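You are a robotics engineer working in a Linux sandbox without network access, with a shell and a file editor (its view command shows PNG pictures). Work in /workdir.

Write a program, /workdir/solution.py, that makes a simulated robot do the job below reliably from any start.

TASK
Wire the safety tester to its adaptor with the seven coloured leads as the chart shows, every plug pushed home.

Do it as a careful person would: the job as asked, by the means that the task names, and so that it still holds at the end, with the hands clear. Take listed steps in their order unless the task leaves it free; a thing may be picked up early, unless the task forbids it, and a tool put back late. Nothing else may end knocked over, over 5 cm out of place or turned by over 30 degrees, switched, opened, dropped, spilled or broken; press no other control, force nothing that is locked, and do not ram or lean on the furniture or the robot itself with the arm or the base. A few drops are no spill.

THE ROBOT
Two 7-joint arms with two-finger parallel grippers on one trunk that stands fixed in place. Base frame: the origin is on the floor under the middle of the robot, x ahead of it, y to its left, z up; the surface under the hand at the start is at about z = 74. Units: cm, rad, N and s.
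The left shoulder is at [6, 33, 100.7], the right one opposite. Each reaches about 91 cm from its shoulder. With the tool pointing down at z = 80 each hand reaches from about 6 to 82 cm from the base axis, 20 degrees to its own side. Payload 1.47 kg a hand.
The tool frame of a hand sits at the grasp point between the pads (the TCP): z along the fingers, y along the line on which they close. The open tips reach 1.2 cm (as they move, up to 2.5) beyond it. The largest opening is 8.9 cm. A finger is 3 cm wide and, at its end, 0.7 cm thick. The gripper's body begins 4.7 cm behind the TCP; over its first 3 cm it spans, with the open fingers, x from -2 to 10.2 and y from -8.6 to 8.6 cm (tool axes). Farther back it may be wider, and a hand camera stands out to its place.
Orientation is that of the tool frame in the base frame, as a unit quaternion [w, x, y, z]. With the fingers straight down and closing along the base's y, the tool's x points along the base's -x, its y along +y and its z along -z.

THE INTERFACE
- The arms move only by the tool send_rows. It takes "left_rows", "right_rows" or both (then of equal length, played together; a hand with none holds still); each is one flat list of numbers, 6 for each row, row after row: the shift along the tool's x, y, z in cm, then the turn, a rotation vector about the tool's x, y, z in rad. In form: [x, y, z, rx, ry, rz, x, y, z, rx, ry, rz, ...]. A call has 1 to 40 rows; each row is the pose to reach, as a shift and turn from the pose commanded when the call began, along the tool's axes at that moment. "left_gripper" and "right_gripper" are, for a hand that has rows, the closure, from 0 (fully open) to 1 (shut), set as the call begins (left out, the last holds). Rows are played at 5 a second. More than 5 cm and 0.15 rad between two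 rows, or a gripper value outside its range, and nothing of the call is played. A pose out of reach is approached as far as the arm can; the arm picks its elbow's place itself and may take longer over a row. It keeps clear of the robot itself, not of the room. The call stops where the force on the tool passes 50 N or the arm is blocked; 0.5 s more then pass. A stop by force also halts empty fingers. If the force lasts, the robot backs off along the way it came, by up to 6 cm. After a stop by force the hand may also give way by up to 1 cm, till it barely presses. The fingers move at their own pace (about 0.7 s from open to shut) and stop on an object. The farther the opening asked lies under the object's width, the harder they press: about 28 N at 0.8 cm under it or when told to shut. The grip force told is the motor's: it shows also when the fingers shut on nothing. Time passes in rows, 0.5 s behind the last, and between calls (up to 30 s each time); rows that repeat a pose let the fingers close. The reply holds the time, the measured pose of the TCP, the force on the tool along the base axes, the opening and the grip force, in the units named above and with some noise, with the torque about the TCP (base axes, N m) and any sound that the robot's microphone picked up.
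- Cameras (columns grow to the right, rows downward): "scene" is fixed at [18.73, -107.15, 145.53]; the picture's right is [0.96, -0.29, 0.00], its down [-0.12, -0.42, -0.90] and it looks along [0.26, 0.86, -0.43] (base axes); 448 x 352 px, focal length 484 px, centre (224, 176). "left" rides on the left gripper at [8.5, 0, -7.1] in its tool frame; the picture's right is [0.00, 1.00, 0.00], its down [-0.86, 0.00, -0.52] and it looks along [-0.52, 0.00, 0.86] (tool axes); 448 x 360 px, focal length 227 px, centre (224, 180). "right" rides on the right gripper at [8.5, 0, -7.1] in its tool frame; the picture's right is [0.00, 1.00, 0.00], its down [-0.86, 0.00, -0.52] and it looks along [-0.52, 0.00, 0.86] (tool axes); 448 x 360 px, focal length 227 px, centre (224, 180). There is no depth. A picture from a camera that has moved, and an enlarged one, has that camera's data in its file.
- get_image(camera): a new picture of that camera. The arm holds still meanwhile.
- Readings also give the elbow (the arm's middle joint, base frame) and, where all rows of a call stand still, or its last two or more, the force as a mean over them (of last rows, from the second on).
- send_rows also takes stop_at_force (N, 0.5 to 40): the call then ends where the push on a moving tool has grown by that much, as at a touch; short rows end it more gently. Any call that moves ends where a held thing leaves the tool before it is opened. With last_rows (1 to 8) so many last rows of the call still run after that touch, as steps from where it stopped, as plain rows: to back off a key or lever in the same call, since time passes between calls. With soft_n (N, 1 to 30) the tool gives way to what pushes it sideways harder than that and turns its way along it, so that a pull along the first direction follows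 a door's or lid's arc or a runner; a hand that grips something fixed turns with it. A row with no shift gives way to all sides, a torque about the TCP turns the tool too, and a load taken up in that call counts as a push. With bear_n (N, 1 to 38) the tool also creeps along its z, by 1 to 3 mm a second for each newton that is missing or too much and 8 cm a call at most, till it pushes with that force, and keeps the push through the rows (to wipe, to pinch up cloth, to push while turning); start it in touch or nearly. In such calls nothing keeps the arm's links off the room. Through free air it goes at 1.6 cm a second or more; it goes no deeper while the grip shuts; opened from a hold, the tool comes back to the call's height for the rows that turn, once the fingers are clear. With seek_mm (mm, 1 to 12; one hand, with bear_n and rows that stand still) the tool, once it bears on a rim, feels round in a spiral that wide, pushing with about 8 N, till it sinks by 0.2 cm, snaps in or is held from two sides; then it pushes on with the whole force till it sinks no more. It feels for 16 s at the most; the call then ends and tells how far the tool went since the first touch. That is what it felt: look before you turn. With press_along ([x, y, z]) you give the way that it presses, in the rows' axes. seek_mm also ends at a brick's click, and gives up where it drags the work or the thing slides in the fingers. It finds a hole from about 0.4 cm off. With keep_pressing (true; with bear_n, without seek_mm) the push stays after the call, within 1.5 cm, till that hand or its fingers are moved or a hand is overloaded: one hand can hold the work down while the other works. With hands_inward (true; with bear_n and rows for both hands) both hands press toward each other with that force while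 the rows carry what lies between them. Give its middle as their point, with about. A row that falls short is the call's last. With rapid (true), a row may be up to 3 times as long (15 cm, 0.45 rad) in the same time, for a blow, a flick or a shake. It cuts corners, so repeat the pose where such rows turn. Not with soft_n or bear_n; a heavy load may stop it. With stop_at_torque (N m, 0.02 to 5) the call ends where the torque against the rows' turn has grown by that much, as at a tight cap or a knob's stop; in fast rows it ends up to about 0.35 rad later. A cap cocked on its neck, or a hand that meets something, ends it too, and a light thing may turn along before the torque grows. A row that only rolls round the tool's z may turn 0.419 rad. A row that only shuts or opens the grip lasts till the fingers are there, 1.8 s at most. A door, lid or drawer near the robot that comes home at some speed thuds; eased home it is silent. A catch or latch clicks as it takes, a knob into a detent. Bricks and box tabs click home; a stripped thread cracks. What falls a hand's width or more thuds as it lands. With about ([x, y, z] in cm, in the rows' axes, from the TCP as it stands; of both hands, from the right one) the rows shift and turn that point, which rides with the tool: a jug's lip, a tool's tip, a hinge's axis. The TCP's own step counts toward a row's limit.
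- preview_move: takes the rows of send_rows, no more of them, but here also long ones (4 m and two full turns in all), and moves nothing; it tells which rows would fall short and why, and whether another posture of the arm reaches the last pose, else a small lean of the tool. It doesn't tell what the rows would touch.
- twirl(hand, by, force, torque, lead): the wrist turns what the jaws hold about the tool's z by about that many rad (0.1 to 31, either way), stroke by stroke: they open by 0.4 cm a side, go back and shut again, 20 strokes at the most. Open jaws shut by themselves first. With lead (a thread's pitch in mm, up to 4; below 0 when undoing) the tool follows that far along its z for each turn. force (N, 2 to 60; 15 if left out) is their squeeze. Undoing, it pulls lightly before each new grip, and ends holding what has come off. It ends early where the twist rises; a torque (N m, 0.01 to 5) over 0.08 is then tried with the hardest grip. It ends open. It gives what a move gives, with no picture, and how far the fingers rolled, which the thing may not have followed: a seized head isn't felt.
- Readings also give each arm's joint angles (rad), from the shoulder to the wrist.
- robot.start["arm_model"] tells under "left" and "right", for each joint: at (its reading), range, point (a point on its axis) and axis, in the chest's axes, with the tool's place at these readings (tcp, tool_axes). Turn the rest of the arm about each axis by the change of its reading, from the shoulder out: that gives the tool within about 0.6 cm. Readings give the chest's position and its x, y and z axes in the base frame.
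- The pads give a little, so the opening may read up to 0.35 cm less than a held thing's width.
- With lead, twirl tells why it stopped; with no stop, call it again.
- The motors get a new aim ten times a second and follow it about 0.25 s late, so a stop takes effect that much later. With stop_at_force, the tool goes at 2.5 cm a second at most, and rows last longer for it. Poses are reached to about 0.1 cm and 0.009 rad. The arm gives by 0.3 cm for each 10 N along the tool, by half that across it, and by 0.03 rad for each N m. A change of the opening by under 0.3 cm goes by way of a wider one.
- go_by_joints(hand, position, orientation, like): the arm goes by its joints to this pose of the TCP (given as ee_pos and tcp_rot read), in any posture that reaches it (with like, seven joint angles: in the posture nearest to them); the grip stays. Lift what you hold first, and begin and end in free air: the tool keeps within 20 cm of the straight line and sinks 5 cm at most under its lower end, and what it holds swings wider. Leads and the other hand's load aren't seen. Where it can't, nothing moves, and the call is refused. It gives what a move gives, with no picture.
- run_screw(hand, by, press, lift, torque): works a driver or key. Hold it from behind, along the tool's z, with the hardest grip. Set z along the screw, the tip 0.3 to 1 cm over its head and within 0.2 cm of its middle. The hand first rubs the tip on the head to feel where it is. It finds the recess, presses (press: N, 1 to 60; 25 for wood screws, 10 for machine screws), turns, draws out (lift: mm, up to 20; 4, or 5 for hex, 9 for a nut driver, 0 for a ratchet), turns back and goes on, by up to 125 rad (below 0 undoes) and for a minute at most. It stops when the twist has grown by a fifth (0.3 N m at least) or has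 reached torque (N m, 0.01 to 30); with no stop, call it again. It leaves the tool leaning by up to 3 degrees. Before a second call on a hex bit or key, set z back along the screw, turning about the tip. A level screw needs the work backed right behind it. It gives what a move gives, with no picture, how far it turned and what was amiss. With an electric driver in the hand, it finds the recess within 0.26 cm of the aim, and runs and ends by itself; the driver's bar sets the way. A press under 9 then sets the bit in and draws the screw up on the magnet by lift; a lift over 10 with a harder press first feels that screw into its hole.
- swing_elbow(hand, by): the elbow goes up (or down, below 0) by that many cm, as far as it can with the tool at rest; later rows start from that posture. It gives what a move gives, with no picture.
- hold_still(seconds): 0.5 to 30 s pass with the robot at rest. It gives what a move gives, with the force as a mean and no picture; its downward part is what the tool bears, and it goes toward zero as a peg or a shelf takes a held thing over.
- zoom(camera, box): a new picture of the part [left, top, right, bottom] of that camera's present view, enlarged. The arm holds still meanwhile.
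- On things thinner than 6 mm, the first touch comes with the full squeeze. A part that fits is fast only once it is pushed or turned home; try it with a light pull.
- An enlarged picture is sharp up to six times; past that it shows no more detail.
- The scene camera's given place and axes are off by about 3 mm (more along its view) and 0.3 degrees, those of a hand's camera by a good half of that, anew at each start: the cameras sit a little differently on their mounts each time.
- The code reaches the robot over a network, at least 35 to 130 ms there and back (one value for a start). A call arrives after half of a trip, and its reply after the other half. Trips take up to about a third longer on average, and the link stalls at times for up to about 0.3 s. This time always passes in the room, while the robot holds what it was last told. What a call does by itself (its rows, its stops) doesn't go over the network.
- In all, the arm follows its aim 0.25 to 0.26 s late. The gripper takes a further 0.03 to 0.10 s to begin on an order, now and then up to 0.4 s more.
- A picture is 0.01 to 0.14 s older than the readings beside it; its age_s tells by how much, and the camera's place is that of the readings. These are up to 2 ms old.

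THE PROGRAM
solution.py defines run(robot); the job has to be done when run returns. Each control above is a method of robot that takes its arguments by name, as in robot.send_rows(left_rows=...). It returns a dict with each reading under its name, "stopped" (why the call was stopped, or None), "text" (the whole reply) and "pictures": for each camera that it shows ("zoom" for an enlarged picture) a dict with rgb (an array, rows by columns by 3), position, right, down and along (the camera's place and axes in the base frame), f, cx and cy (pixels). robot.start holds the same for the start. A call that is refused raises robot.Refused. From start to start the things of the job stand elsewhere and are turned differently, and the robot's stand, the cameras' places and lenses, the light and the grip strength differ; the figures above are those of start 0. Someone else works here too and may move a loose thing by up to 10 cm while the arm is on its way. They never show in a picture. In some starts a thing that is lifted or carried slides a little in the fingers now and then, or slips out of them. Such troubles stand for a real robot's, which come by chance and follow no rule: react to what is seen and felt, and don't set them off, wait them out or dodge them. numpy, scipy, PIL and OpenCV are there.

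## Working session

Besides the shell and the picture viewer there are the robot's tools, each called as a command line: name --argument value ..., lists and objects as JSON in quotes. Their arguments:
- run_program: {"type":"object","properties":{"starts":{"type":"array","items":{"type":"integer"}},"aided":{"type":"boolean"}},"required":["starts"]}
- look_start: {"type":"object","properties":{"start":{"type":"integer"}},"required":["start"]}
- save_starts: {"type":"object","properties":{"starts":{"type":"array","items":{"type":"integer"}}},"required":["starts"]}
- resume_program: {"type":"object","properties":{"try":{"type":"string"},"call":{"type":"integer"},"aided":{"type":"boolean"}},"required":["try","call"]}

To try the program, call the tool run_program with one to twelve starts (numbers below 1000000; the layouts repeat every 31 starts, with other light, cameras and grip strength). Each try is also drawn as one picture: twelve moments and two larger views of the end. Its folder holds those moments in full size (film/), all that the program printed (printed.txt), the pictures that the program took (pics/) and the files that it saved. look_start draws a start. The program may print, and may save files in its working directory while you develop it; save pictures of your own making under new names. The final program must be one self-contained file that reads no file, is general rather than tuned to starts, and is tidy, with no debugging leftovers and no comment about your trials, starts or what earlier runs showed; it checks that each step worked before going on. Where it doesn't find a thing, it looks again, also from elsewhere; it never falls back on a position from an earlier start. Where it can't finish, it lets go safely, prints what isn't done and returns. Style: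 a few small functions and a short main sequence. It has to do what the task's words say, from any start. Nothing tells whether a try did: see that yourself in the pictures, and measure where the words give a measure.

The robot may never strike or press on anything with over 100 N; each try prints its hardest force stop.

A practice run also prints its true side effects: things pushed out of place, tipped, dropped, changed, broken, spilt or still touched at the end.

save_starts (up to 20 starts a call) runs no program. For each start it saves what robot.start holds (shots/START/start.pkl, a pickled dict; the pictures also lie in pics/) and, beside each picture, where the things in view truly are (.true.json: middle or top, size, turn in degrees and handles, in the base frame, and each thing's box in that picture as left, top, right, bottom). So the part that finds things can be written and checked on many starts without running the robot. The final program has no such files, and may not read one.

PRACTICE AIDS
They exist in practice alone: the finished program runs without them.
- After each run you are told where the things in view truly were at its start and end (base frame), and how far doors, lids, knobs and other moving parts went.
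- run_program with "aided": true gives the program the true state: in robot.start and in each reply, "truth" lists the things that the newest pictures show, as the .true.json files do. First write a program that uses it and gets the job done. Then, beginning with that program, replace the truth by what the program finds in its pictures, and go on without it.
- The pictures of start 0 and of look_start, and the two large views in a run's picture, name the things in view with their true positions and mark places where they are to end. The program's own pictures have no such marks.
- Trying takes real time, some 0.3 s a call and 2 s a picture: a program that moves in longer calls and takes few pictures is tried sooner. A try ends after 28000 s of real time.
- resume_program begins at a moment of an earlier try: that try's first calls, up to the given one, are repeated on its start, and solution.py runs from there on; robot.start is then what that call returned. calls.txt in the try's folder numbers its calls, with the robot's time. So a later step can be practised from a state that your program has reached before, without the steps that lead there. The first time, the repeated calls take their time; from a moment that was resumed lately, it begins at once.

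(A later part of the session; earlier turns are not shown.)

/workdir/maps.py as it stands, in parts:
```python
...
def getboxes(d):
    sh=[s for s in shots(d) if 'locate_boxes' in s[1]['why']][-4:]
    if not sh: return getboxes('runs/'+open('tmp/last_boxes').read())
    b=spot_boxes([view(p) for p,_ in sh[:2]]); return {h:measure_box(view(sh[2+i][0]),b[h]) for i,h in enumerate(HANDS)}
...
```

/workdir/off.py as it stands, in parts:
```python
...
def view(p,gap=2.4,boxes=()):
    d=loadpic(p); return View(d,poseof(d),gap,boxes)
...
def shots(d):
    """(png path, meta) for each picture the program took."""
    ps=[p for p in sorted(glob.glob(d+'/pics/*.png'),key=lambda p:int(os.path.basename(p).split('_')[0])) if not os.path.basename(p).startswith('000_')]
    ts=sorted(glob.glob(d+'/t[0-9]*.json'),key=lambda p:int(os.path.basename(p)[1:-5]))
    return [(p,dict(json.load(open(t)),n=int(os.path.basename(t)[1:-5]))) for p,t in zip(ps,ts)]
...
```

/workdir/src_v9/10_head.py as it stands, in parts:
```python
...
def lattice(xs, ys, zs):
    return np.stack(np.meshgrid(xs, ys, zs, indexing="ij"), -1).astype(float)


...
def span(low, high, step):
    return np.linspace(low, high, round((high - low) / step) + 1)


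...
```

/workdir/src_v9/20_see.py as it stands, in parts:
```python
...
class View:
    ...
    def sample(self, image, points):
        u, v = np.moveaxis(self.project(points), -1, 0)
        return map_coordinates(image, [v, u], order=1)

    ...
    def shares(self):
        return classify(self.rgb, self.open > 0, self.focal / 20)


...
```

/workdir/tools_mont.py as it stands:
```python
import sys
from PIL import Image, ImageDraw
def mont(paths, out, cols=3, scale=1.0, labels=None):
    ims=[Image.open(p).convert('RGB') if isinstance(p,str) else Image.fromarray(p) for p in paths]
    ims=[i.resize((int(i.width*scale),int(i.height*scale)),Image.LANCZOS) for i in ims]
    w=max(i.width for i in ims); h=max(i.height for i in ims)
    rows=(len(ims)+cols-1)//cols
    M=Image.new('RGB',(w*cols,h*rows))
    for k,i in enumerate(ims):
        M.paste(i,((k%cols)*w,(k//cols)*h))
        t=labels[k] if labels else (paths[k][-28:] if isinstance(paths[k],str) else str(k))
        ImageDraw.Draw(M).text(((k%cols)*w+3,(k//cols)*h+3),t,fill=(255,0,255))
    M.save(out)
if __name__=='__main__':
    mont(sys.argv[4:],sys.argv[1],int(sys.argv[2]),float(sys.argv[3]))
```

```bash
cd /workdir && cat src/30_move.py; cat maps.py at.py odd.sh brief.py
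```

```text
# ---------------------------------------------------------------- moving

def bearing(hand, at):
    """The way from a hand's shoulder to a point, and how far that is on the level."""
    dx, dy = at[0] - SHOULDER[0], at[1] - SIDE[hand] * SHOULDER[1]
    return np.arctan2(dy, dx), np.hypot(dx, dy)


def reach(z):
    """How far from its shoulder a hand gets at a height without quite stretching the arm."""
    return 7.6 + np.sqrt(max(63 ** 2 - (z - 76) ** 2, 0))


def wrist_turn(hand, pose):
    """How far a pose turns the wrist from near its stop; it has a whole turn's way from there."""
    return wrap(SIDE[hand] * (pose[3] - bearing(hand, pose)[0]) - 2) + 2


def reaches(hand, pose):
    return NEAREST < bearing(hand, pose)[1] < reach(pose[2]) and 0 < wrist_turn(hand, pose) < MOST_TURN


def pose_at(at, yaw=0.0, lean=0.0):
    return np.array([*at, yaw, lean], float)


def shifted(pose, ahead=0.0, left=0.0, up=0.0):
    return pose_at(pose[:3] + turned(pose[3]) @ (ahead, left, up), *pose[3:])


def at_height(pose, z):
    return shifted(pose, up=z - pose[2])


def eased(hand, pose):
    """A pose, turned outward as far as it takes to keep the wrist off its stop."""
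    return pose + (0, 0, 0, SIDE[hand] * max(EASY_TURN - wrist_turn(hand, pose), 0), 0)


def glide(hand, start, end, count):
    """So many poses on a straight way, with the wrist turning evenly and the hand kept within reach."""
    poses = np.linspace(start, end, count)
    for pose, turn in zip(poses, np.linspace(wrist_turn(hand, start), wrist_turn(hand, end), count)):
        way, far = bearing(hand, pose)
        pose[:4] = *pose[:3] - max(far - reach(pose[2]), 0) * heading(way), way + SIDE[hand] * turn
    return poses


def tool_axes(pose):
    return turned(pose[3], pose[4]) * (-1, 1, -1)


class Arms:
    """Moves the hands through poses and keeps the last readings."""

    def __init__(self, robot):
        self.robot, self.reading = robot, robot.start
        self.aim, self.goal = {}, {}
        self.wary = False       # while set, every move ends at a light pull
        self.strained = False   # set when a plug was heard to pop out or a move was stopped by force
        self.snapped = False    # set when a plug was heard to snap home
        self.resume()

    def ask(self, control, **arguments):
        reply = getattr(self.robot, control)(**arguments)
        self.strained |= "pop" in reply["text"] or "limit" in (reply.get("stopped") or "")
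        self.snapped |= "snap" in reply["text"]
        return reply

    def frame(self, hand):
        w, x, y, z = self.reading[f"{hand}_tcp_rot"]
        return np.array(self.reading[f"{hand}_ee_pos"]), Rotation.from_quat([x, y, z, w]).as_matrix()

    def pose(self, hand):
        at, axes = self.frame(hand)
        pose = pose_at(at, np.arctan2(-axes[0, 1], axes[1, 1]), np.arcsin(-axes[2, 0]))
        pose[3] = bearing(hand, at)[0] + SIDE[hand] * wrist_turn(hand, pose)
        return pose

    def gap(self, hand):
        return self.reading[f"{hand}_finger_gap"]

    def holds(self, hand):
        return CABLE_WIDTH < self.gap(hand) < BODY_DIAGONAL[1]

    def resume(self, hands=HANDS):
        """Goes on from where the hands are, as the robot does after a stop."""
        for hand in hands:
            self.aim[hand], self.goal[hand] = self.frame(hand), self.pose(hand)

    def mend_posture(self, poses):
        """Takes an arm that is wound up or has its elbow out to a pose in free air, in an easy posture."""
        for hand, pose in poses.items():
            joints = self.reading[f"{hand}_joint angles"]
            if (abs(joints[0] - EASY_POSTURE[0]) > 0.55 or joints[6] > 0) and self.goal[hand][2] > HOVER_Z:
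                x, y, z, w = Rotation.from_matrix(tool_axes(pose)).as_quat().tolist()
                with suppress(self.robot.Refused):
                    self.reading = self.ask("go_by_joints", hand=hand, position=pose[:3].tolist(),
                                            orientation=[w, x, y, z], like=EASY_POSTURE)
                self.resume([hand])

    def steps(self, hand, waypoints, step):
        poses = [self.goal[hand]]
        for pose in waypoints:
            for count in range(2, 200):
                part = glide(hand, poses[-1], pose, count)[1:]
                strides = np.diff([poses[-1], *part], axis=0) / (step, step, step, 0.13, 0.13)
                if max(np.linalg.norm(kind, axis=1).max() for kind in np.split(strides, [3], 1)) <= 1:
                    break
            poses += list(part)
        return poses[1:]

    def send(self, poses, gap, options):
        """One call with a row for each pose; False if it was cut short."""
        call = options or ({"stop_at_force": GENTLE} if self.wary else {})
        for hand, path in poses.items():
            at, axes = self.aim[hand]
            call = {**call, f"{hand}_rows": [float(value) for pose in path for value in (
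                *axes.T @ (pose[:3] - at), *Rotation.from_matrix(axes.T @ tool_axes(pose)).as_rotvec())]}
            if gap is not None:
                call[f"{hand}_gripper"] = 1 - gap / FULL_OPENING
        self.reading = self.ask("send_rows", **call)
        for hand, path in poses.items():
            self.aim[hand], self.goal[hand] = (path[-1][:3], tool_axes(path[-1])), path[-1]
        short = [hand for hand in poses if self.reading["stopped"] or "bear_n" in options
                 or np.linalg.norm((self.pose(hand) - self.goal[hand]) * (1, 1, 1, 10, 10)) > 1.5]
        self.resume(short)
        return not short

    def move_both(self, waypoints, gap=None, step=4.5, **options):
        paths = {hand: self.steps(hand, poses, step) for hand, poses in waypoints.items()}
        count = max(map(len, paths.values()))
        paths = {hand: path + path[-1:] * (count - len(path)) for hand, path in paths.items()}
        return all(self.send({hand: path[i:i + 23] for hand, path in paths.items()}, gap, options)
                   for i in range(0, count, 23))

    def move(self, hand, *waypoints, **options):
        return self.move_both({hand: waypoints}, **options)

    def approach(self, hand, *waypoints, **options):
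        """Moves one hand while the other makes room for it."""
        other = OTHER[hand]
        aside, paths = self.raised(other), {hand: waypoints}
        room = max(SIDE[other] * pose[1] for pose in waypoints) + 30
        if SIDE[other] * aside[1] < room:
            paths[other] = [eased(other, pose_at((aside[0], SIDE[other] * room, aside[2]), 0, aside[4]))]
        return self.move_both(paths, **options)

    def raised(self, hand):
        return at_height(self.goal[hand], max(self.goal[hand][2], CLEAR_Z))

    def trim(self, hand, pose):
        """Takes out what the arm's friction left of the way to a pose."""
        miss = np.array(pose[:3]) - self.pose(hand)[:3]
        if np.abs(miss).max() > 0.12:
            self.move(hand, self.goal[hand] + (*miss, 0, 0))

    def close_on(self, hand, pose):
        """Comes down on a pose and, unless something is in the way, shuts the fingers; gives their gap."""
        self.move(hand, shifted(pose, up=5), shifted(pose, up=2.5))
        self.trim(hand, shifted(pose, up=2.5))
        down = self.move(hand, at_height(self.goal[hand], pose[2]), stop_at_force=GENTLE)
        if down or self.pose(hand)[2] < pose[2] + 0.35:
            self.trim(hand, pose)
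            self.move(hand, self.goal[hand], gap=0)
        NOTE('close_on gap %.2f' % self.gap(hand), self.reading[f"{hand}_force"])
        return self.gap(hand)

    def insert(self, hand, seat):
        """Feels a held plug into the socket ahead and, failing that, pushes harder; true if it snapped home."""
        self.snapped = False
        self.move(hand, *[self.goal[hand]] * 3, bear_n=FIRM, press_along=[-1, 0, 0], seek_mm=7)
        ahead, left, up = (self.pose(hand) - seat)[:3] @ turned(seat[3])
        NOTE('seek', '-', '-', (self.pose(hand) - seat), self.snapped)
        if not self.snapped and -1 < ahead < 0.1 and np.hypot(left, up) < 0.55:
            self.unjam(hand, seat, ahead)
        if not self.snapped and self.holds(hand):
            self.press(hand, seat, HARD)
        return self.snapped

    def unjam(self, hand, seat, ahead):
        """Holds a half-way plug loosely, so that the socket sets it straight; takes it anew if it slipped out."""
        if self.holds(hand):
            self.move(hand, self.goal[hand], gap=self.gap(hand) - 0.05)
            self.resume([hand])
            self.move(hand, shifted(seat, ahead))
            self.move(hand, self.goal[hand], gap=0)
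        if self.gap(hand) < BODY_WIDTH[0]:
            NOTE('regrip')
            self.move(hand, self.goal[hand], gap=WORK_GAP)
            if self.close_on(hand, shifted(seat, -1, up=-0.3)) < BODY_WIDTH[0]:
                self.move(hand, self.goal[hand], gap=WORK_GAP)

    def press(self, hand, seat, force):
        """Pushes a held plug straight on until it goes no farther."""
        self.move(hand, shifted(self.goal[hand], seat[0] + 1.1 - self.goal[hand][0]), step=0.15, stop_at_force=force)
        self.goal[hand] = self.pose(hand)

    def let_go(self, hand, gap=WORK_GAP):
        """Opens the fingers and rises; if a cable has caught on them, goes back down and opens wide."""
        here = self.goal[hand]
        top, self.wary = at_height(here, CLEAR_Z + 10 * self.wary), False
        self.move(hand, here, gap=gap)
        for twist in (0, 0.8, -0.8):
            self.move(hand, shifted(here, up=2), top, stop_at_force=GENTLE)
            if not self.reading["stopped"]:
                return
            NOTE('hooked', twist)
            self.move(hand, eased(hand, shifted(here, up=3) + (0, 0, 0, twist, 0)), gap=WIDE_GAP, stop_at_force=FIRM)

    def set_down(self, hand):
        """Lowers what a hand holds as far as it will go, and lets go."""
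        if self.holds(hand):
            self.move(hand, at_height(self.goal[hand], PICK_Z + 0.2), stop_at_force=GENTLE)
        self.let_go(hand)

    def park(self):
        """Sets down whatever a hand still holds and lifts both hands clear."""
        for hand in filter(self.holds, HANDS):
            self.set_down(hand)
        self.move_both({hand: [self.raised(hand), REST[hand]] for hand in HANDS})

    def look(self, hand, box, boxes=()):
        picture = self.ask("zoom", camera=hand, box=box)["pictures"]["zoom"]
        return View(picture, self.pose(hand), self.gap(hand), boxes)


REST = {hand: pose_at((42, SIDE[hand] * 20, BENCH_Z + 32)) for hand in HANDS}
"""python3 maps.py RUN first last | RUN a,b,c : top-down composites of each step's first survey -> tmp/a.png"""
import sys,re
from off import *
from tools_mont import mont
def surveys(d):
    sh=[(p,m) for p,m in shots(d) if 'survey' in m['why'] and '_errand' not in m['why']]
    return [sh[i:i+4] for i in range(0,len(sh)-3,4)]
def getboxes(d):
    sh=[s for s in shots(d) if 'locate_boxes' in s[1]['why']][-4:]
    if not sh: return getboxes('runs/'+open('tmp/last_boxes').read())
    b=spot_boxes([view(p) for p,_ in sh[:2]]); return {h:measure_box(view(sh[2+i][0]),b[h]) for i,h in enumerate(HANDS)}
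def topdown(ss,c,cell=.2,W=43,z=74.6):
    vs=[view(p) for p,_ in ss]; g=lattice(np.arange(c[0]+6,c[0]-33,-cell),np.arange(c[1]+W,c[1]-W,-cell),z)[:,:,0]
    best=Sight(vs,(0,0),(1,1)).best(g); im=np.zeros(g.shape,np.uint8)
    for i,v in enumerate(vs):
        for k in range(3): im[best==i,k]=v.sample(v.rgb[...,k],g[best==i])
    return im
if __name__=='__main__':
    d='runs/'+sys.argv[1]; b=getboxes(d); c=(b['left'].middle+b['right'].middle)/2; S=surveys(d)
    ks=list(range(int(sys.argv[2]),min(int(sys.argv[3]),len(S)))) if len(sys.argv)>3 else [int(k) for k in sys.argv[2].split(',')]
    cell=.2 if len(ks)>12 else .15
    mont([topdown(S[k],c,cell) for k in ks],'tmp/a.png',4 if len(ks)>12 else 3,1,['%d/%d'%(k,S[k][0][1]['n']) for k in ks]); print(len(S))
"""python3 at.py BATCH start:call,call ... : the last picture at or before each call, with the finger footprints of the next close_on"""
import sys,re
from off import *
from tools_mont import mont
ims=[];lab=[]
for a in sys.argv[2:]:
    s,cs=a.split(':'); d='runs/%s_start%s'%(sys.argv[1],s); sh=shots(d); L=open(d+'/log.txt').read().split('\n')
    for c in map(int,cs.split(',')):
        p,m=[x for x in sh if x[1]['n']<=c][-1]; v=view(p); im=v.rgb.astype(np.uint8).copy()
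        for l in L:
            if re.match(r'\d+ t',l) and m['n']<int(l.split()[0])<=m['n']+2 and "stop_at_force" in l and 'close_on' in l:
                g=re.search(r'[lr] \[([-\d.]+), ([-\d.]+), ([-\d.]+)\] y([-\d.]+)',l); x,y,z,yaw=map(float,g.groups())
                for sd in (1,-1):
                    q=np.array([x,y,74.4])+np.array([(-1.5,sd*1.2,0),(1.5,sd*1.2,0),(1.5,sd*1.9,0),(-1.5,sd*1.9,0)])@turned(yaw).T
                    cv2.polylines(im,[(v.project(q)).astype(np.int32)],True,(255,0,255),1)
                s+=' z%.1f'%z
        ims.append(im); lab.append('%s %d'%(s,m['n'])); s=s.split()[0]
cols=3 if len(ims)<=6 else 4 if len(ims)<=12 else 5 if len(ims)<=20 else 6
mont(ims,'tmp/a.png',cols,min(1,1700/448/cols),lab)
# sh odd.sh 015 : only the steps that weren't routine
for d in $(ls -d runs/$1_* | sed 's/runs\///' | sort -t t -k3 -n); do case " $2 " in *" ${d##*start} "*) continue;; esac
python3 brief.py $d > tmp/b.txt; echo "== $d $(wc -l < tmp/b.txt) steps"
sed -E 's/( touch@[0-9]+\(press\))? P\b//g; s/ MEND//' tmp/b.txt | grep -vE '^[0-9]+/[0-9]+ [a-z]+>[LR] \([^)]*\)( for [a-z]+| nr)? [lr]f? (HOME|lay\([^)]*\))$' | cut -c1-200 | head -${3:-14}; done
"""python3 brief.py RUN [first last]: one line a step"""
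import sys,re
L=open('runs/'+sys.argv[1]+'/log.txt').read().split('\n'); steps=[]; n=0
def nums(s): return [float(x) for x in re.findall(r'-?\d+\.?\d*(?:e-?\d+)?',s)]
for l in L:
    if re.match(r'\d+ ',l):
        n=int(l.split()[0])
        if steps:
            if 'heard: pop' in l: steps[-1]+=' POP@%d'%n
            if 'thud' in l: steps[-1]+=' THUD@%d'%n
            if ' go_b ' in l: steps[-1]+=' MEND'
            if 'out of reach' in l: steps[-1]+=' REACH@%d'%n
            if 'left the tool' in l: steps[-1]+=' SLIP@%d'%n
            if 'changed by as much' in l: steps[-1]+=' touch@%d(%s)'%(n,l.split()[3].replace('>approach','').split('>')[-2])
            if re.search(r"passed its limit|blocked",l): steps[-1]+=' STOP@%d(%s)'%(n,l.split()[3][-18:])
        continue
    w=l.split()
    if len(w)<2: continue
    k=w[1]
    if k=='loose': steps.append('%d/%d'%(len(steps),n))
    elif k=='advance':
        v=nums(l[l.index('['):]); f=w[w.index('for')+1]; g=re.search(r"\('(\w)\w+', ([\d.]+)\)",l)
        steps[-1]+=' %s>%s (%.0f,%.0f %.1f)%s'%(w[2][:3],w[3][0].upper(),v[0],v[1],v[3],' for '+f[:3] if f!=w[2] else '' if 'ready True' in l else ' nr')+(' '+g[1]+('f' if g[2]!='0' else '') if g else ' nohand')+(' T' if 'tangled True' in l else '')
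    elif k=='close':
        if 'hindrance' in l:
            h=[int(x) for x in re.findall(r'\d+',l[l.index('hindrance'):].replace('int64',''))]
            if h[0]: steps[-1]+=' HIND%s hold%s'%(''.join(str(min(x,9)) for x in h),w[w.index('hold')+1])
        else: steps[-1]+=(' COVERED' if 'covered True' in l else '')+(' CROWDED' if 'crowded True' in l else '')
    elif k=='moved': steps[-1]+=' moved'+('None' if 'None' in l else '')
    elif k=='close_on':
        v=nums(l)
        if not 1.1<v[0]<1.3: steps[-1]+=' g%.2f'%v[0]
    elif k=='held': steps[-1]+='' if float(w[3])>.4 else ' own%s'%w[3]
    elif k=='seek': v=nums(l); steps[-1]+='' if 'True' in l else ' noseek(%.1f,%.1f,%.1f)'%tuple(v[:3])
    elif k=='seated': steps[-1]+=' HOME'
    elif k=='lay_down': v=nums(l); steps[-1]+=' lay(None)' if 'None' in l else ' lay(%.0f,%.0f %.1f)'%(v[0],v[1],v[3])+('' if 'True' in l else 'FAILED')
    elif k=='lost': steps[-1]+=' LOST g%s'%w[6]
    elif k=='draw_out': steps[-1]+=' draw[%s]'%w[3]+(' none' if 'None' in l else '')
    elif k=='towed': v=nums(l); steps[-1]+=(' tow(%.0f,%.0f)'%(v[1],v[2]) if w[2]=='True' else ' notow e%.1f'%v[0])
    elif k=='far': steps[-1]+=' FAR'+('None' if 'None' in l else '')
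    elif k=='hooked': steps[-1]+=' HOOK'
    elif k=='press': steps[-1]+=' P' if 1<float(w[5])<1.35 else ' PRESS(%s %s %s)'%(w[2],w[3],w[5])
a,z=(int(sys.argv[2]),int(sys.argv[3])) if len(sys.argv)>2 else (0,99)
print('\n'.join(steps[a:z]))
```

```bash
cd /workdir && python3 brief.py 032_start108 14 56 | cut -c1-170; python3 maps.py 032_start108 21,22,23,24,25,27,34,46,60
```

```text
14/266 whi>R (54,5 2.1) nr l lay(43,-13 -0.7) MEND
15/286 whi>L (46,15 1.3) l lay(52,16 0.7)
16/303 whi>L (53,17 1.2) l lay(59,8 0.5)
17/321 whi>L (61,9 0.5) r HOME
18/340 whi>R (43,-13 -0.7) r g1.59
19/354 whi>R (44,-13 -0.7) r g1.64 HOME
20/373 gre>R (58,12 0.4) nr l lay(43,-10 -0.7) touch@384(set_down)
21/391 gre>L (59,18 0.8) l lay(55,7 0.2)
22/409 gre>L (57,7 0.6) r noseek(-0.7,0.0,0.2) touch@425(press) HOME
23/432 gre>R (44,-12 -1.2) r HOME
24/451 MEND bla>L (50,12 0.7) r HOME
25/476 bla>R (75,10 -3.1) nohand draw[0] none
26/486 bla>R (74,10 -3.1) nohand draw[0] none
27/496 bla>R (52,-14 1.8) l moved bla>R (51,-11 -0.4) r moved MEND
28/511 bla>R (52,-13 1.8) l moved bla>R (50,-10 -0.5) r moved MEND
29/526 bla>R (52,-13 1.8) l draw[8] notow e0.0
30/540 FAR bla>R (53,-13 -0.4) r draw[8] none
31/555 FAR bla>R (53,-13 -0.5) r draw[8] g0.02 notow e1.0
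32/579 FAR bla>R (53,-13 -0.5) r draw[8] none
33/594 FAR bla>R (52,-11 1.0) l draw[8] notow e0.0
34/613 bla>R (52,-13 2.0) l moved bla>R (50,-11 -0.5) r moved
35/622 bla>R (52,-13 2.0) l T moved bla>R (51,-11 -0.5) r T moved MEND
36/632 bla>R (52,-13 2.0) l T draw[8] notow e0.0
37/643 FAR bla>R (52,-11 0.9) l T draw[8] notow e0.0
38/662 FAR bla>R (53,-14 -0.9) r T draw[8] notow e0.0
39/681 FAR bla>R (53,-14 -0.9) r T draw[8] notow e0.0
40/700 FAR bla>R (53,-13 -0.3) r T draw[8] g0.00 notow e1.0
41/724 FAR bla>R (52,-11 1.0) l T draw[8] notow e0.0
42/743 FAR bla>R (52,-11 1.0) l T draw[8] notow e0.0
43/762 blu>L (67,-48 -0.4) nr r lay(43,-17 0.0)
44/779 blu>R (58,-45 -0.7) r HOME
45/798 blu>L (44,-16 0.6) l HOME
46/817 bla>R (52,-13 2.0) l T moved bla>R (50,-11 -0.4) r T moved MEND
47/827 bla>R (52,-13 2.0) l T moved bla>R (51,-11 -0.6) r T moved MEND
48/837 bla>R (52,-13 2.0) l T draw[8] notow e0.0
49/848 FAR bla>R (53,-13 -0.5) r T draw[8] none
50/863 FAR bla>R (53,-13 -0.5) r T draw[8] none
51/878 FAR bla>R (53,-13 -0.5) r T draw[8] touch@892(close_on) g0.31 touch@895(draw_out) tow(47,-5)
52/902 FAR bla>R (55,-12 -0.6) r T draw[8] none
53/917 FAR bla>R (55,-12 -0.6) r T draw[8] touch@932(close_on) g0.32 touch@935(draw_out) tow(47,-4)
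54/942 FAR bla>R (51,-11 -2.7) r T draw[8] notow e0.0
55/963 FAR bla>R (51,-11 -2.7) r T draw[8] notow e0.0
100
```

View /workdir/tmp/a.png

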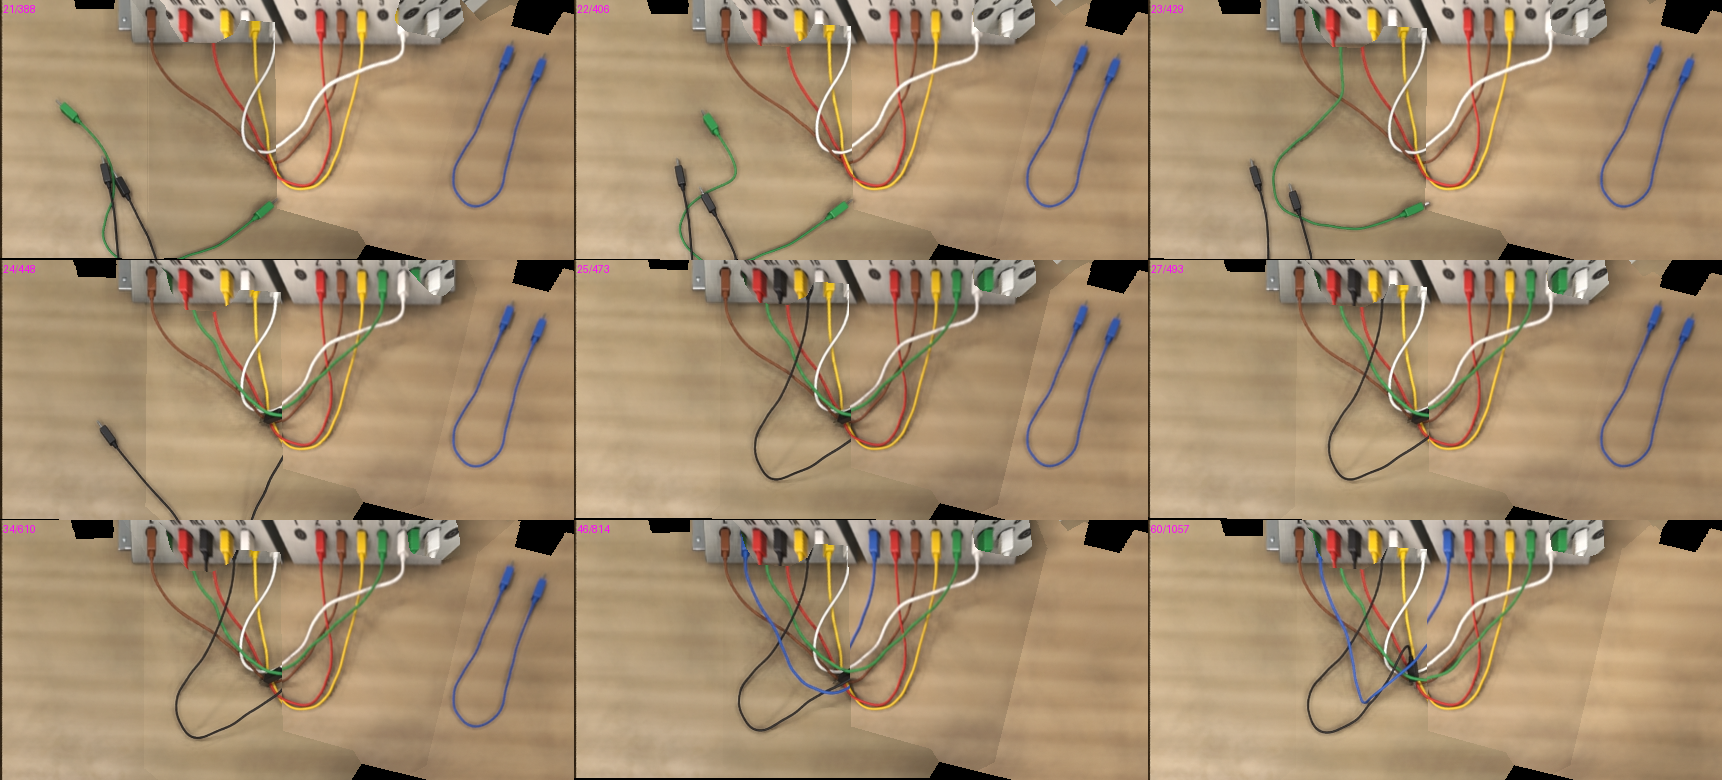

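```bash
cd /workdir && sed -n '/^49[0-9] /,/^53[0-9] /p' runs/032_start108/log.txt | cut -c1-220 | head -70; python3 at.py 032 108:498,503,513,518,535,570,615,617,890
```

```text
490 zoom {'camera': 'right', 'box': [15, 25, 240, 206]} complete>step>wiring_errand>survey>ask
491 zoom {'camera': 'right', 'box': [208, 25, 433, 206]} complete>step>wiring_errand>survey>ask
   # advance black right [73.79  9.51 74.6 ] -3.14 ready True None ['right'] stalls 2 fails 1 for black tangled False
   # draw_out black 0 None None
492 t802.9 r1001(1.3) complete>step>survey>ask send n4  l [40.55, 5.9, 109.88] y-0.01 F[-0.5, 0.7, 0.4] g2.38 j [ 0.1  2.  -2.5] | r [40.44, -35.92, 110.24] y-0.24 F[-1.4, 0.4, -0.4] g2.40 j [ 0.1  2.3 -2.9] 
493 zoom {'camera': 'left', 'box': [15, 25, 240, 206]} complete>step>survey>ask
494 zoom {'camera': 'left', 'box': [208, 25, 433, 206]} complete>step>survey>ask
495 zoom {'camera': 'right', 'box': [15, 25, 240, 206]} complete>step>survey>ask
496 zoom {'camera': 'right', 'box': [208, 25, 433, 206]} complete>step>survey>ask
   # loose blu(67,-48 -0.4 m0.9) blu(65,-53 -0.4 m0.9)
497 t805.9 r1005(1.0) complete>step>wiring_errand>survey>ask send n4  l [43.46, 17.0, 109.99] y-0.00 F[-0.3, -0.3, 1.1] g2.38 j [ 0.   2.1 -2.8] | r [43.27, -47.26, 110.31] y-0.51 F[-0.3, 0.2, -0.5] g2.40 j [-0.   2.2 -2
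498 zoom {'camera': 'left', 'box': [15, 25, 240, 206]} complete>step>wiring_errand>survey>ask
499 zoom {'camera': 'left', 'box': [208, 25, 433, 206]} complete>step>wiring_errand>survey>ask
500 zoom {'camera': 'right', 'box': [15, 25, 240, 206]} complete>step>wiring_errand>survey>ask
501 zoom {'camera': 'right', 'box': [208, 25, 433, 206]} complete>step>wiring_errand>survey>ask
   # advance black right [ 52.23 -13.51  74.6 ] 1.80 ready True ('left', 0) ['right'] stalls 3 fails 0 for black tangled False
502 t811.2 r1010(2.2) complete>step>fetch>hover>approach>ask send n17  l [52.68, -15.03, 86.61] y-4.49 F[-0.9, -0.4, -1.3] g2.38 j [ 0.5  1.1 -0.4] 
503 zoom {'camera': 'left', 'box': [112, 60, 336, 240]} complete>step>fetch>hover>inspect>ask
   # moved (array([ 50.52, -10.55,  74.6 ]), np.float64(-0.4326990816987255))
   # advance black right [ 50.52 -10.55  74.6 ] -0.43 ready True ('right', 0) ['right'] stalls 3 fails 0 for black tangled False
504 t815.6 r1014(1.9) lete>step>fetch>fetch>hover>approach>ask send n16  l [52.6, 19.63, 90.83] y-0.01 F[0.3, 0.3, 0.4] g2.38 j [-0.6  2.1 -2.8] | r [49.69, -9.9, 86.39] y-0.44 F[0.4, -0.9, 0.0] g2.40 j [ 0.3  2.1 -2.2] 
505 zoom {'camera': 'right', 'box': [112, 60, 336, 240]} plete>step>fetch>fetch>hover>inspect>ask
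   # moved (array([ 52.33, -12.75,  74.6 ]), np.float64(2.1161944901923437))
506 t818.7 r1016(1.5) complete>step>survey>ask send n9  l [40.75, 5.71, 109.79] y-0.01 F[0.5, 1.4, 0.1] g2.38 j [-0.4  2.  -2.8] | r [40.9, -35.58, 110.07] y-0.24 F[0.7, -0.2, -0.4] g2.40 j [ 0.1  2.2 -2.9] 
507 t820.0 r1017(0.7) complete>step>survey>mend_posture>ask go_b n0 {'hand': 'left', 'position': [40.81472929955676, 5.909935769694874, 110.0], 'orientation': [0.09983341664682815, -0.0, 0.9950041652780258, 0.0], 'like':
508 zoom {'camera': 'left', 'box': [15, 25, 240, 206]} complete>step>survey>ask
509 zoom {'camera': 'left', 'box': [208, 25, 433, 206]} complete>step>survey>ask
510 zoom {'camera': 'right', 'box': [15, 25, 240, 206]} complete>step>survey>ask
511 zoom {'camera': 'right', 'box': [208, 25, 433, 206]} complete>step>survey>ask
   # loose blu(67,-48 -0.4 m0.9) blu(65,-53 -0.4 m0.9)
512 t823.1 r1021(1.1) complete>step>wiring_errand>survey>ask send n4  l [44.15, 16.69, 109.76] y0.01 F[0.9, 1.5, 0.5] g2.38 j [ 0.1  2.1 -2.8] | r [43.91, -46.87, 109.97] y-0.51 F[-0.6, 0.0, -0.1] g2.40 j [-0.   2.2 -2.8
513 zoom {'camera': 'left', 'box': [15, 25, 240, 206]} complete>step>wiring_errand>survey>ask
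514 zoom {'camera': 'left', 'box': [208, 25, 433, 206]} complete>step>wiring_errand>survey>ask
515 zoom {'camera': 'right', 'box': [15, 25, 240, 206]} complete>step>wiring_errand>survey>ask
516 zoom {'camera': 'right', 'box': [208, 25, 433, 206]} complete>step>wiring_errand>survey>ask
   # advance black right [ 52.22 -13.49  74.6 ] 1.78 ready True ('left', 0) ['right'] stalls 4 fails 1 for black tangled False
517 t828.6 r1027(2.4) complete>step>fetch>hover>approach>ask send n17  l [52.71, -14.93, 86.52] y-4.50 F[1.1, 0.3, 0.6] g2.38 j [ 0.5  1.1 -0.4] 
518 zoom {'camera': 'left', 'box': [112, 60, 336, 240]} complete>step>fetch>hover>inspect>ask
   # moved (array([ 50.48, -10.48,  74.6 ]), np.float64(-0.49269908169872423))
   # advance black right [ 50.48 -10.48  74.6 ] -0.49 ready True ('right', 0) ['right'] stalls 4 fails 0 for black tangled False
519 t832.8 r1031(2.4) lete>step>fetch>fetch>hover>approach>ask send n15  l [52.38, 19.92, 91.12] y-0.00 F[0.5, -0.3, 0.0] g2.38 j [-0.6  2.1 -2.8] | r [49.83, -9.85, 86.11] y-0.49 F[-0.2, 0.0, 0.2] g2.40 j [ 0.3  2.1 -2.
520 zoom {'camera': 'right', 'box': [112, 60, 336, 240]} plete>step>fetch>fetch>hover>inspect>ask
   # moved (array([ 52.29, -12.83,  74.6 ]), np.float64(2.0361944901923446))
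521 t835.9 r1034(2.1) complete>step>survey>ask send n9  l [40.59, 6.11, 109.92] y0.00 F[-0.7, -1.1, 0.3] g2.38 j [-0.4  2.  -2.7] | r [40.83, -36.06, 109.65] y-0.24 F[-0.1, 0.2, -0.3] g2.40 j [ 0.1  2.3 -2.9] 
522 t837.2 r1035(1.1) complete>step>survey>mend_posture>ask go_b n0 {'hand': 'left', 'position': [40.81472929955676, 5.909935769694874, 110.0], 'orientation': [0.09983341664682815, -0.0, 0.9950041652780258, 0.0], 'like':
523 zoom {'camera': 'left', 'box': [15, 25, 240, 206]} complete>step>survey>ask
524 zoom {'camera': 'left', 'box': [208, 25, 433, 206]} complete>step>survey>ask
525 zoom {'camera': 'right', 'box': [15, 25, 240, 206]} complete>step>survey>ask
526 zoom {'camera': 'right', 'box': [208, 25, 433, 206]} complete>step>survey>ask
   # loose blu(65,-53 -0.4 m0.9) blu(67,-48 -0.4 m0.9)
527 t840.2 r1040(1.6) complete>step>wiring_errand>survey>ask send n4  l [43.83, 16.82, 110.04] y-0.01 F[0.2, 0.6, -0.1] g2.38 j [ 0.1  2.1 -2.8] | r [44.02, -47.02, 109.99] y-0.51 F[-0.6, -0.2, 0.5] g2.40 j [-0.   2.2 -2
528 zoom {'camera': 'left', 'box': [15, 25, 240, 206]} complete>step>wiring_errand>survey>ask
529 zoom {'camera': 'left', 'box': [208, 25, 433, 206]} complete>step>wiring_errand>survey>ask
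530 zoom {'camera': 'right', 'box': [15, 25, 240, 206]} complete>step>wiring_errand>survey>ask
```

View /workdir/tmp/a.png

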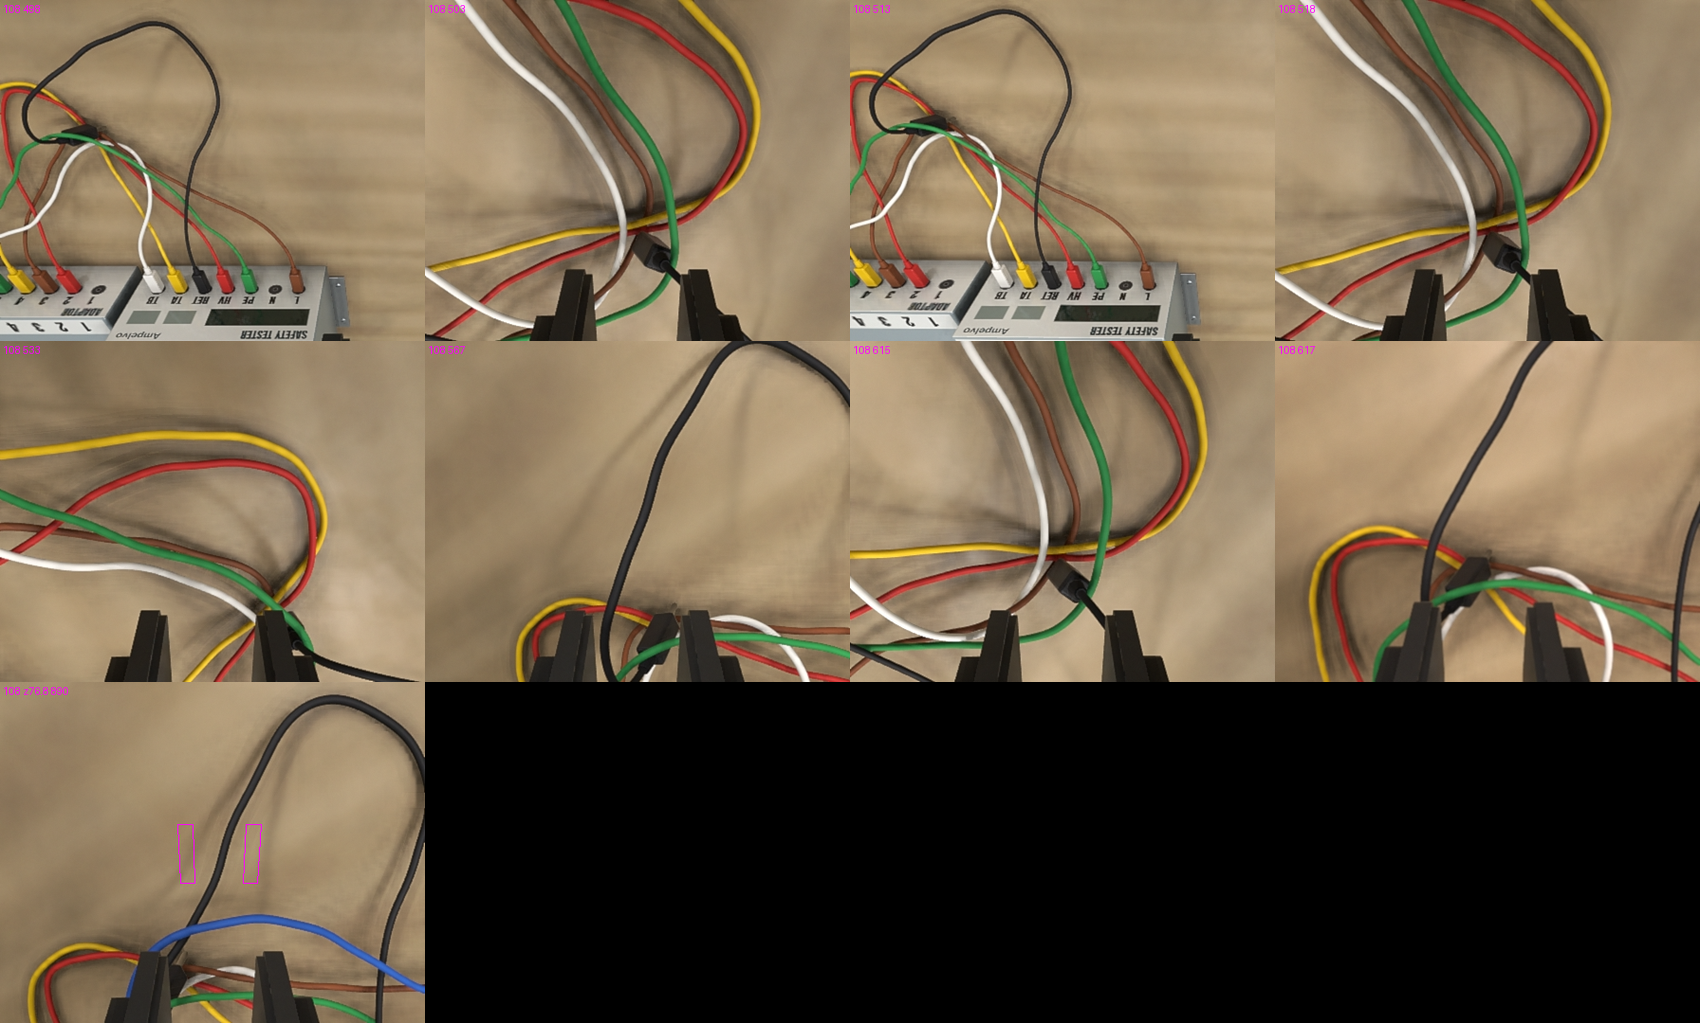

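```bash
cd /workdir && cat off.py | head -40; sed -n '/^56[5-9] /,/^57[6-9] /p' runs/032_start108/log.txt | cut -c1-220 | head -30; sed -n '/^71[0-9] /,/^72[0-9] /p' runs/032_start108/log.txt | cut -c1-220 | head -24
cat > tmp/vox.py <<'E'
import sys
from off import *
d='runs/032_start108'
from maps import getboxes
b=getboxes(d)
sh=[(p,m) for p,m in shots(d) if 551<=m['n']<=565]
print([m['n'] for p,m in sh])
vs=[view(p) for p,_ in sh]
g=lattice(span(34,66,.25),span(-22,8,.25),span(74.2,84.2,.25))
num=0;den=0;mn=np.ones(g.shape[:-1])
for v in vs:
    s=v.sample(v.open,g)>.5; c=v.sample(cv2.dilate(v.shares['black'],np.ones((5,5))),g)
    num=num+s*c; den=den+s
ok=(den>=4)&(num/np.maximum(den,1)>.75)
P=g[ok]; print(len(P))
from collections import defaultdict
D=defaultdict(list)
for p in P: D[(int(p[0]//2),int(p[1]//2))].append(p)
for k in sorted(D): print(np.round(np.mean(D[k],0),1),len(D[k]))
E
PYTHONPATH=. python3 tmp/vox.py
```

```text
import json, glob, numpy as np, cv2, time, os
from PIL import Image
from scipy.spatial.transform import Rotation
G={'NOTE':lambda *a: print('  #',*a)}
for f in sorted(glob.glob('/workdir/src/[0-9]*.py')): exec(compile(open(f).read(),f,'exec'),G)
globals().update({k:v for k,v in G.items() if not k.startswith('__')})
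np.set_printoptions(precision=2,suppress=True,linewidth=200)
def loadpic(p):
    d=json.load(open(p.replace('.png','.json'))); d['rgb']=np.array(Image.open(p).convert('RGB')); return d
def poseof(d):
    r,dn,a=[np.array(d[k]) for k in ('right','down','along')]
    x=-0.8557*dn-0.5175*a; z=-0.5175*dn+0.8557*a
    p=np.array(d['position'])-8.5*x+7.1*z
    return np.array([*p,np.arctan2(-r[0],r[1]),np.arcsin(-x[2])])
def view(p,gap=2.4,boxes=()):
    d=loadpic(p); return View(d,poseof(d),gap,boxes)
PAL={'brown':(150,70,30),'blue':(0,0,255),'green':(0,200,0),'red':(255,0,0),'black':(0,0,0),'yellow':(255,255,0),'white':(255,255,255),'grey':(0,200,200),'wood':(130,120,110)}
def labels(v):
    im=sum(v.shares[n][...,None]*np.array(c) for n,c in PAL.items())
    im[v.open==0]=im[v.open==0]*.4+np.array([80,0,80]); return im.clip(0,255).astype(np.uint8)
def draw(v,im,p,s=1,col=(255,0,255),pitch=0):
    for part in (*COLOURED_SHAPE,PIN_SHAPE):
        uv=(v.project(p.at+part@turned(p.yaw,pitch).T)+.5)*s-.5
        cv2.polylines(im,[cv2.convexHull((uv*16).astype(np.int32))],True,col,1,cv2.LINE_AA,4)
    uv=v.project(p.at)*s; cv2.putText(im,'%s%.2f'%(p.colour[:3],p.match),(int(uv[0])+6,int(uv[1])),0,.33,(255,0,255))
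def shots(d):
    """(png path, meta) for each picture the program took."""
    ps=[p for p in sorted(glob.glob(d+'/pics/*.png'),key=lambda p:int(os.path.basename(p).split('_')[0])) if not os.path.basename(p).startswith('000_')]
    ts=sorted(glob.glob(d+'/t[0-9]*.json'),key=lambda p:int(os.path.basename(p)[1:-5]))
    return [(p,dict(json.load(open(t)),n=int(os.path.basename(t)[1:-5]))) for p,t in zip(ps,ts)]
def trueplugs(metas):
    T={}
    for m in metas:
        for e in m['truth'] or []:
            if 'test plug' in e['name']:
                y=np.deg2rad(e['yaw']+90); T[(e['name'],round(e['centre'][0]),round(e['centre'][1]))]=Plug(e['name'].split()[0],np.array(e['centre'])-.38*heading(y),y)
    return list(T.values())
565 zoom {'camera': 'right', 'box': [208, 25, 433, 206]} complete>step>wiring_errand>survey>ask
   # far end black (array([ 53.21, -13.29,  74.6 ]), np.float64(-0.48447792903701936))
   # advance black right [ 53.21 -13.29  74.6 ] -0.48 ready True ('right', 0) ['right'] stalls 7 fails 4 for black tangled False
   # draw_out black 8 ('left', array([46.09, -9.65, 76.62, -0.67,  0.  ]), 0, 8) [ 37.79 -26.75  77.92   0.72   0.  ]
566 t885.9 r1102(2.1) e>step>fetch>draw_out>hover>approach>ask send n7  l [46.22, -9.49, 86.23] y-0.67 F[-0.5, 0.2, 0.0] g2.38 j [ 0.3  1.7 -2.8] | r [42.83, -39.61, 110.09] y-0.33 F[0.0, -0.3, 0.1] g2.40 j [ 0.1  2.  -2
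567 zoom {'camera': 'left', 'box': [112, 60, 336, 240]} te>step>fetch>draw_out>hover>inspect>ask
568 t887.8 r1109(5.7) omplete>step>fetch>draw_out>close_on>ask send n3  l [45.64, -7.85, 79.01] y-0.67 F[0.0, 0.0, -0.4] g2.38 j [ 0.3  1.8 -2.7] 
569 t888.6 r1111(1.7) te>step>fetch>draw_out>close_on>trim>ask send n1  l [45.35, -8.0, 79.15] y-0.67 F[0.6, 0.0, 0.7] g2.38 j [ 0.3  1.8 -2.7] 
570 t890.3 r1114(3.0) omplete>step>fetch>draw_out>close_on>ask send n1 {'stop_at_force': 5} l [45.39, -7.88, 76.61] y-0.67 F[-1.1, 0.6, -0.3] g2.38 j [ 0.4  1.8 -2.7] 
571 t891.9 r1116(2.1) te>step>fetch>draw_out>close_on>trim>ask send n1  l [45.34, -7.99, 76.63] y-0.67 F[-0.2, -0.6, 0.4] g2.38 j [ 0.4  1.8 -2.7] 
572 t892.9 r1118(1.9) omplete>step>fetch>draw_out>close_on>ask send n1  l [45.35, -7.99, 76.64] y-0.67 F[-0.1, -0.2, 0.8] g0.02 j [ 0.4  1.8 -2.7] 
   # close_on gap 0.02 [-0.1, -0.2, 0.8]
   # towed False evidence 1.00 [45.35 -7.99 76.64 -0.67 -0.  ] None
573 t894.0 r1120(2.5) complete>step>fetch>draw_out>let_go>ask send n1  l [45.35, -7.99, 76.64] y-0.67 F[-0.7, -0.3, -0.4] g2.39 j [ 0.4  1.8 -2.7] 
574 t904.4 r1128(8.5) complete>step>fetch>draw_out>let_go>ask send n6 {'stop_at_force': 5} l [45.45, -8.12, 100.87] y-0.67 F[-0.5, -0.1, -0.8] g2.39 j [ 0.3  1.5 -2.8] 
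575 t906.5 r1130(1.9) complete>step>survey>ask send n7  l [40.64, 5.78, 109.99] y-0.00 F[0.4, -0.3, 0.2] g2.39 j [ 0.1  2.  -2.5] | r [40.82, -35.96, 109.99] y-0.24 F[-0.3, -0.4, 0.1] g2.40 j [ 0.1  2.2 -2.9] 
576 zoom {'camera': 'left', 'box': [15, 25, 240, 206]} complete>step>survey>ask
710 zoom {'camera': 'right', 'box': [208, 25, 433, 206]} complete>step>wiring_errand>survey>ask
   # far end black (array([ 53.21, -13.29,  74.6 ]), np.float64(-0.3455555805817112))
   # advance black right [ 53.21 -13.29  74.6 ] -0.35 ready True ('right', 0) ['right'] stalls 16 fails 5 for black tangled True
   # draw_out black 8 ('left', array([ 47.67, -11.12,  76.62,  -0.66,   0.  ]), 0, 6) [ 39.29 -25.43  77.92   0.72   0.  ]
711 t1083.0 r1290(2.1) e>step>fetch>draw_out>hover>approach>ask send n7  l [47.77, -11.32, 86.85] y-0.66 F[0.1, 0.2, 0.0] g2.39 j [ 0.4  1.6 -2.8] | r [42.61, -41.08, 110.02] y-0.37 F[-0.3, -0.5, 0.7] g2.40 j [ 0.3  2.  
712 zoom {'camera': 'left', 'box': [112, 60, 336, 240]} te>step>fetch>draw_out>hover>inspect>ask
713 t1085.1 r1293(1.9) omplete>step>fetch>draw_out>close_on>ask send n3  l [48.27, -10.6, 79.2] y-0.66 F[1.2, 0.0, 0.3] g2.39 j [ 0.4  1.6 -2.8] 
714 t1085.9 r1294(1.1) te>step>fetch>draw_out>close_on>trim>ask send n1  l [48.09, -10.53, 79.11] y-0.66 F[-0.1, -1.0, -0.3] g2.39 j [ 0.4  1.6 -2.8] 
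715 t1088.3 r1297(3.4) omplete>step>fetch>draw_out>close_on>ask send n1 {'stop_at_force': 5} l [48.27, -10.67, 76.57] y-0.66 F[0.7, 0.6, 0.2] g2.39 j [ 0.4  1.6 -2.7] 
716 t1089.1 r1298(1.0) te>step>fetch>draw_out>close_on>trim>ask send n1  l [47.98, -10.55, 76.66] y-0.66 F[-0.7, -0.6, -1.3] g2.39 j [ 0.4  1.6 -2.7] 
717 t1090.5 r1300(1.3) omplete>step>fetch>draw_out>close_on>ask send n1  l [47.98, -10.54, 76.66] y-0.66 F[0.1, 0.4, -0.1] g0.00 j [ 0.4  1.6 -2.7] 
   # close_on gap 0.00 [0.1, 0.4, -0.1]
   # towed False evidence 1.00 [ 47.98 -10.54  76.66  -0.66   0.  ] None
718 t1091.5 r1301(1.4) complete>step>fetch>draw_out>let_go>ask send n1  l [47.98, -10.54, 76.66] y-0.66 F[-0.7, -0.4, 1.0] g2.42 j [ 0.4  1.6 -2.7] 
719 t1101.8 r1309(7.6) complete>step>fetch>draw_out>let_go>ask send n6 {'stop_at_force': 5} l [48.07, -10.34, 100.92] y-0.66 F[-0.8, 0.1, -0.6] g2.42 j [ 0.4  1.3 -2.8] 
720 t1104.0 r1310(1.0) complete>step>survey>ask send n7  l [40.85, 6.2, 110.04] y-0.00 F[0.0, -0.3, 0.0] g2.42 j [ 0.1  2.  -2.5] | r [40.6, -36.12, 110.12] y-0.24 F[-0.4, -0.9, -1.1] g2.40 j [ 0.3  2.2 -2.8] Traceback (most recent call last):
  File "/workdir/tmp/vox.py", line 2, in <module>
    from off import *
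  File "/workdir/off.py", line 1, in <module>
    import json, glob, numpy as np, cv2, time, os
ModuleNotFoundError: No module named 'cv2'
```

```bash
cd /workdir && PYTHONPATH=.:$PYTHONPATH python3 tmp/vox.py
```

```text
[552, 553, 554, 555, 557, 558, 559, 560, 562, 563, 564, 565]
2708
[43.6 -6.6 79.3] 54
[43.  -5.  78.6] 180
[42.7 -3.2 76.6] 184
[43.2 -1.4 74.8] 97
[ 45.7 -10.3  81.6] 12
[45.1 -9.1 80.9] 101
[44.3 -7.5 79.9] 71
[44.4 -0.4 74.5] 36
[45.2  0.2 74.4] 28
[ 47.7 -12.2  81.4] 4
[ 46.7 -11.2  81.5] 83
[ 46. -10.  81.] 3
[47.1  0.7 74.5] 57
[ 49.1 -12.9  80.8] 71
[ 49.5 -11.   79.1] 27
[48.8  0.7 74.6] 85
[ 51.  -14.4  77.8] 9
[ 51.  -12.9  78. ] 379
[ 51.  -11.4  77. ] 360
[51.3 -0.5 75.3] 66
[50.4  0.2 74.8] 58
[ 52.2 -12.9  75.7] 85
[ 52.1 -11.7  75.7] 36
[53.6 -2.3 76.3] 23
[52.7 -1.4 75.8] 114
[54.8 -2.9 76.6] 99
[57.5 -4.3 77.4] 18
[56.7 -3.8 77.1] 63
[58.9 -4.6 77.5] 85
[58.  -4.  77.2] 3
[60.9 -5.3 77.9] 53
[63.  -8.9 82.7] 16
[62.9 -5.7 78.3] 55
[65.6 -6.2 78.6] 4
[64.9 -5.8 78.7] 75
[66.  -6.2 78.6] 2
[66.  -5.9 78.6] 12
```

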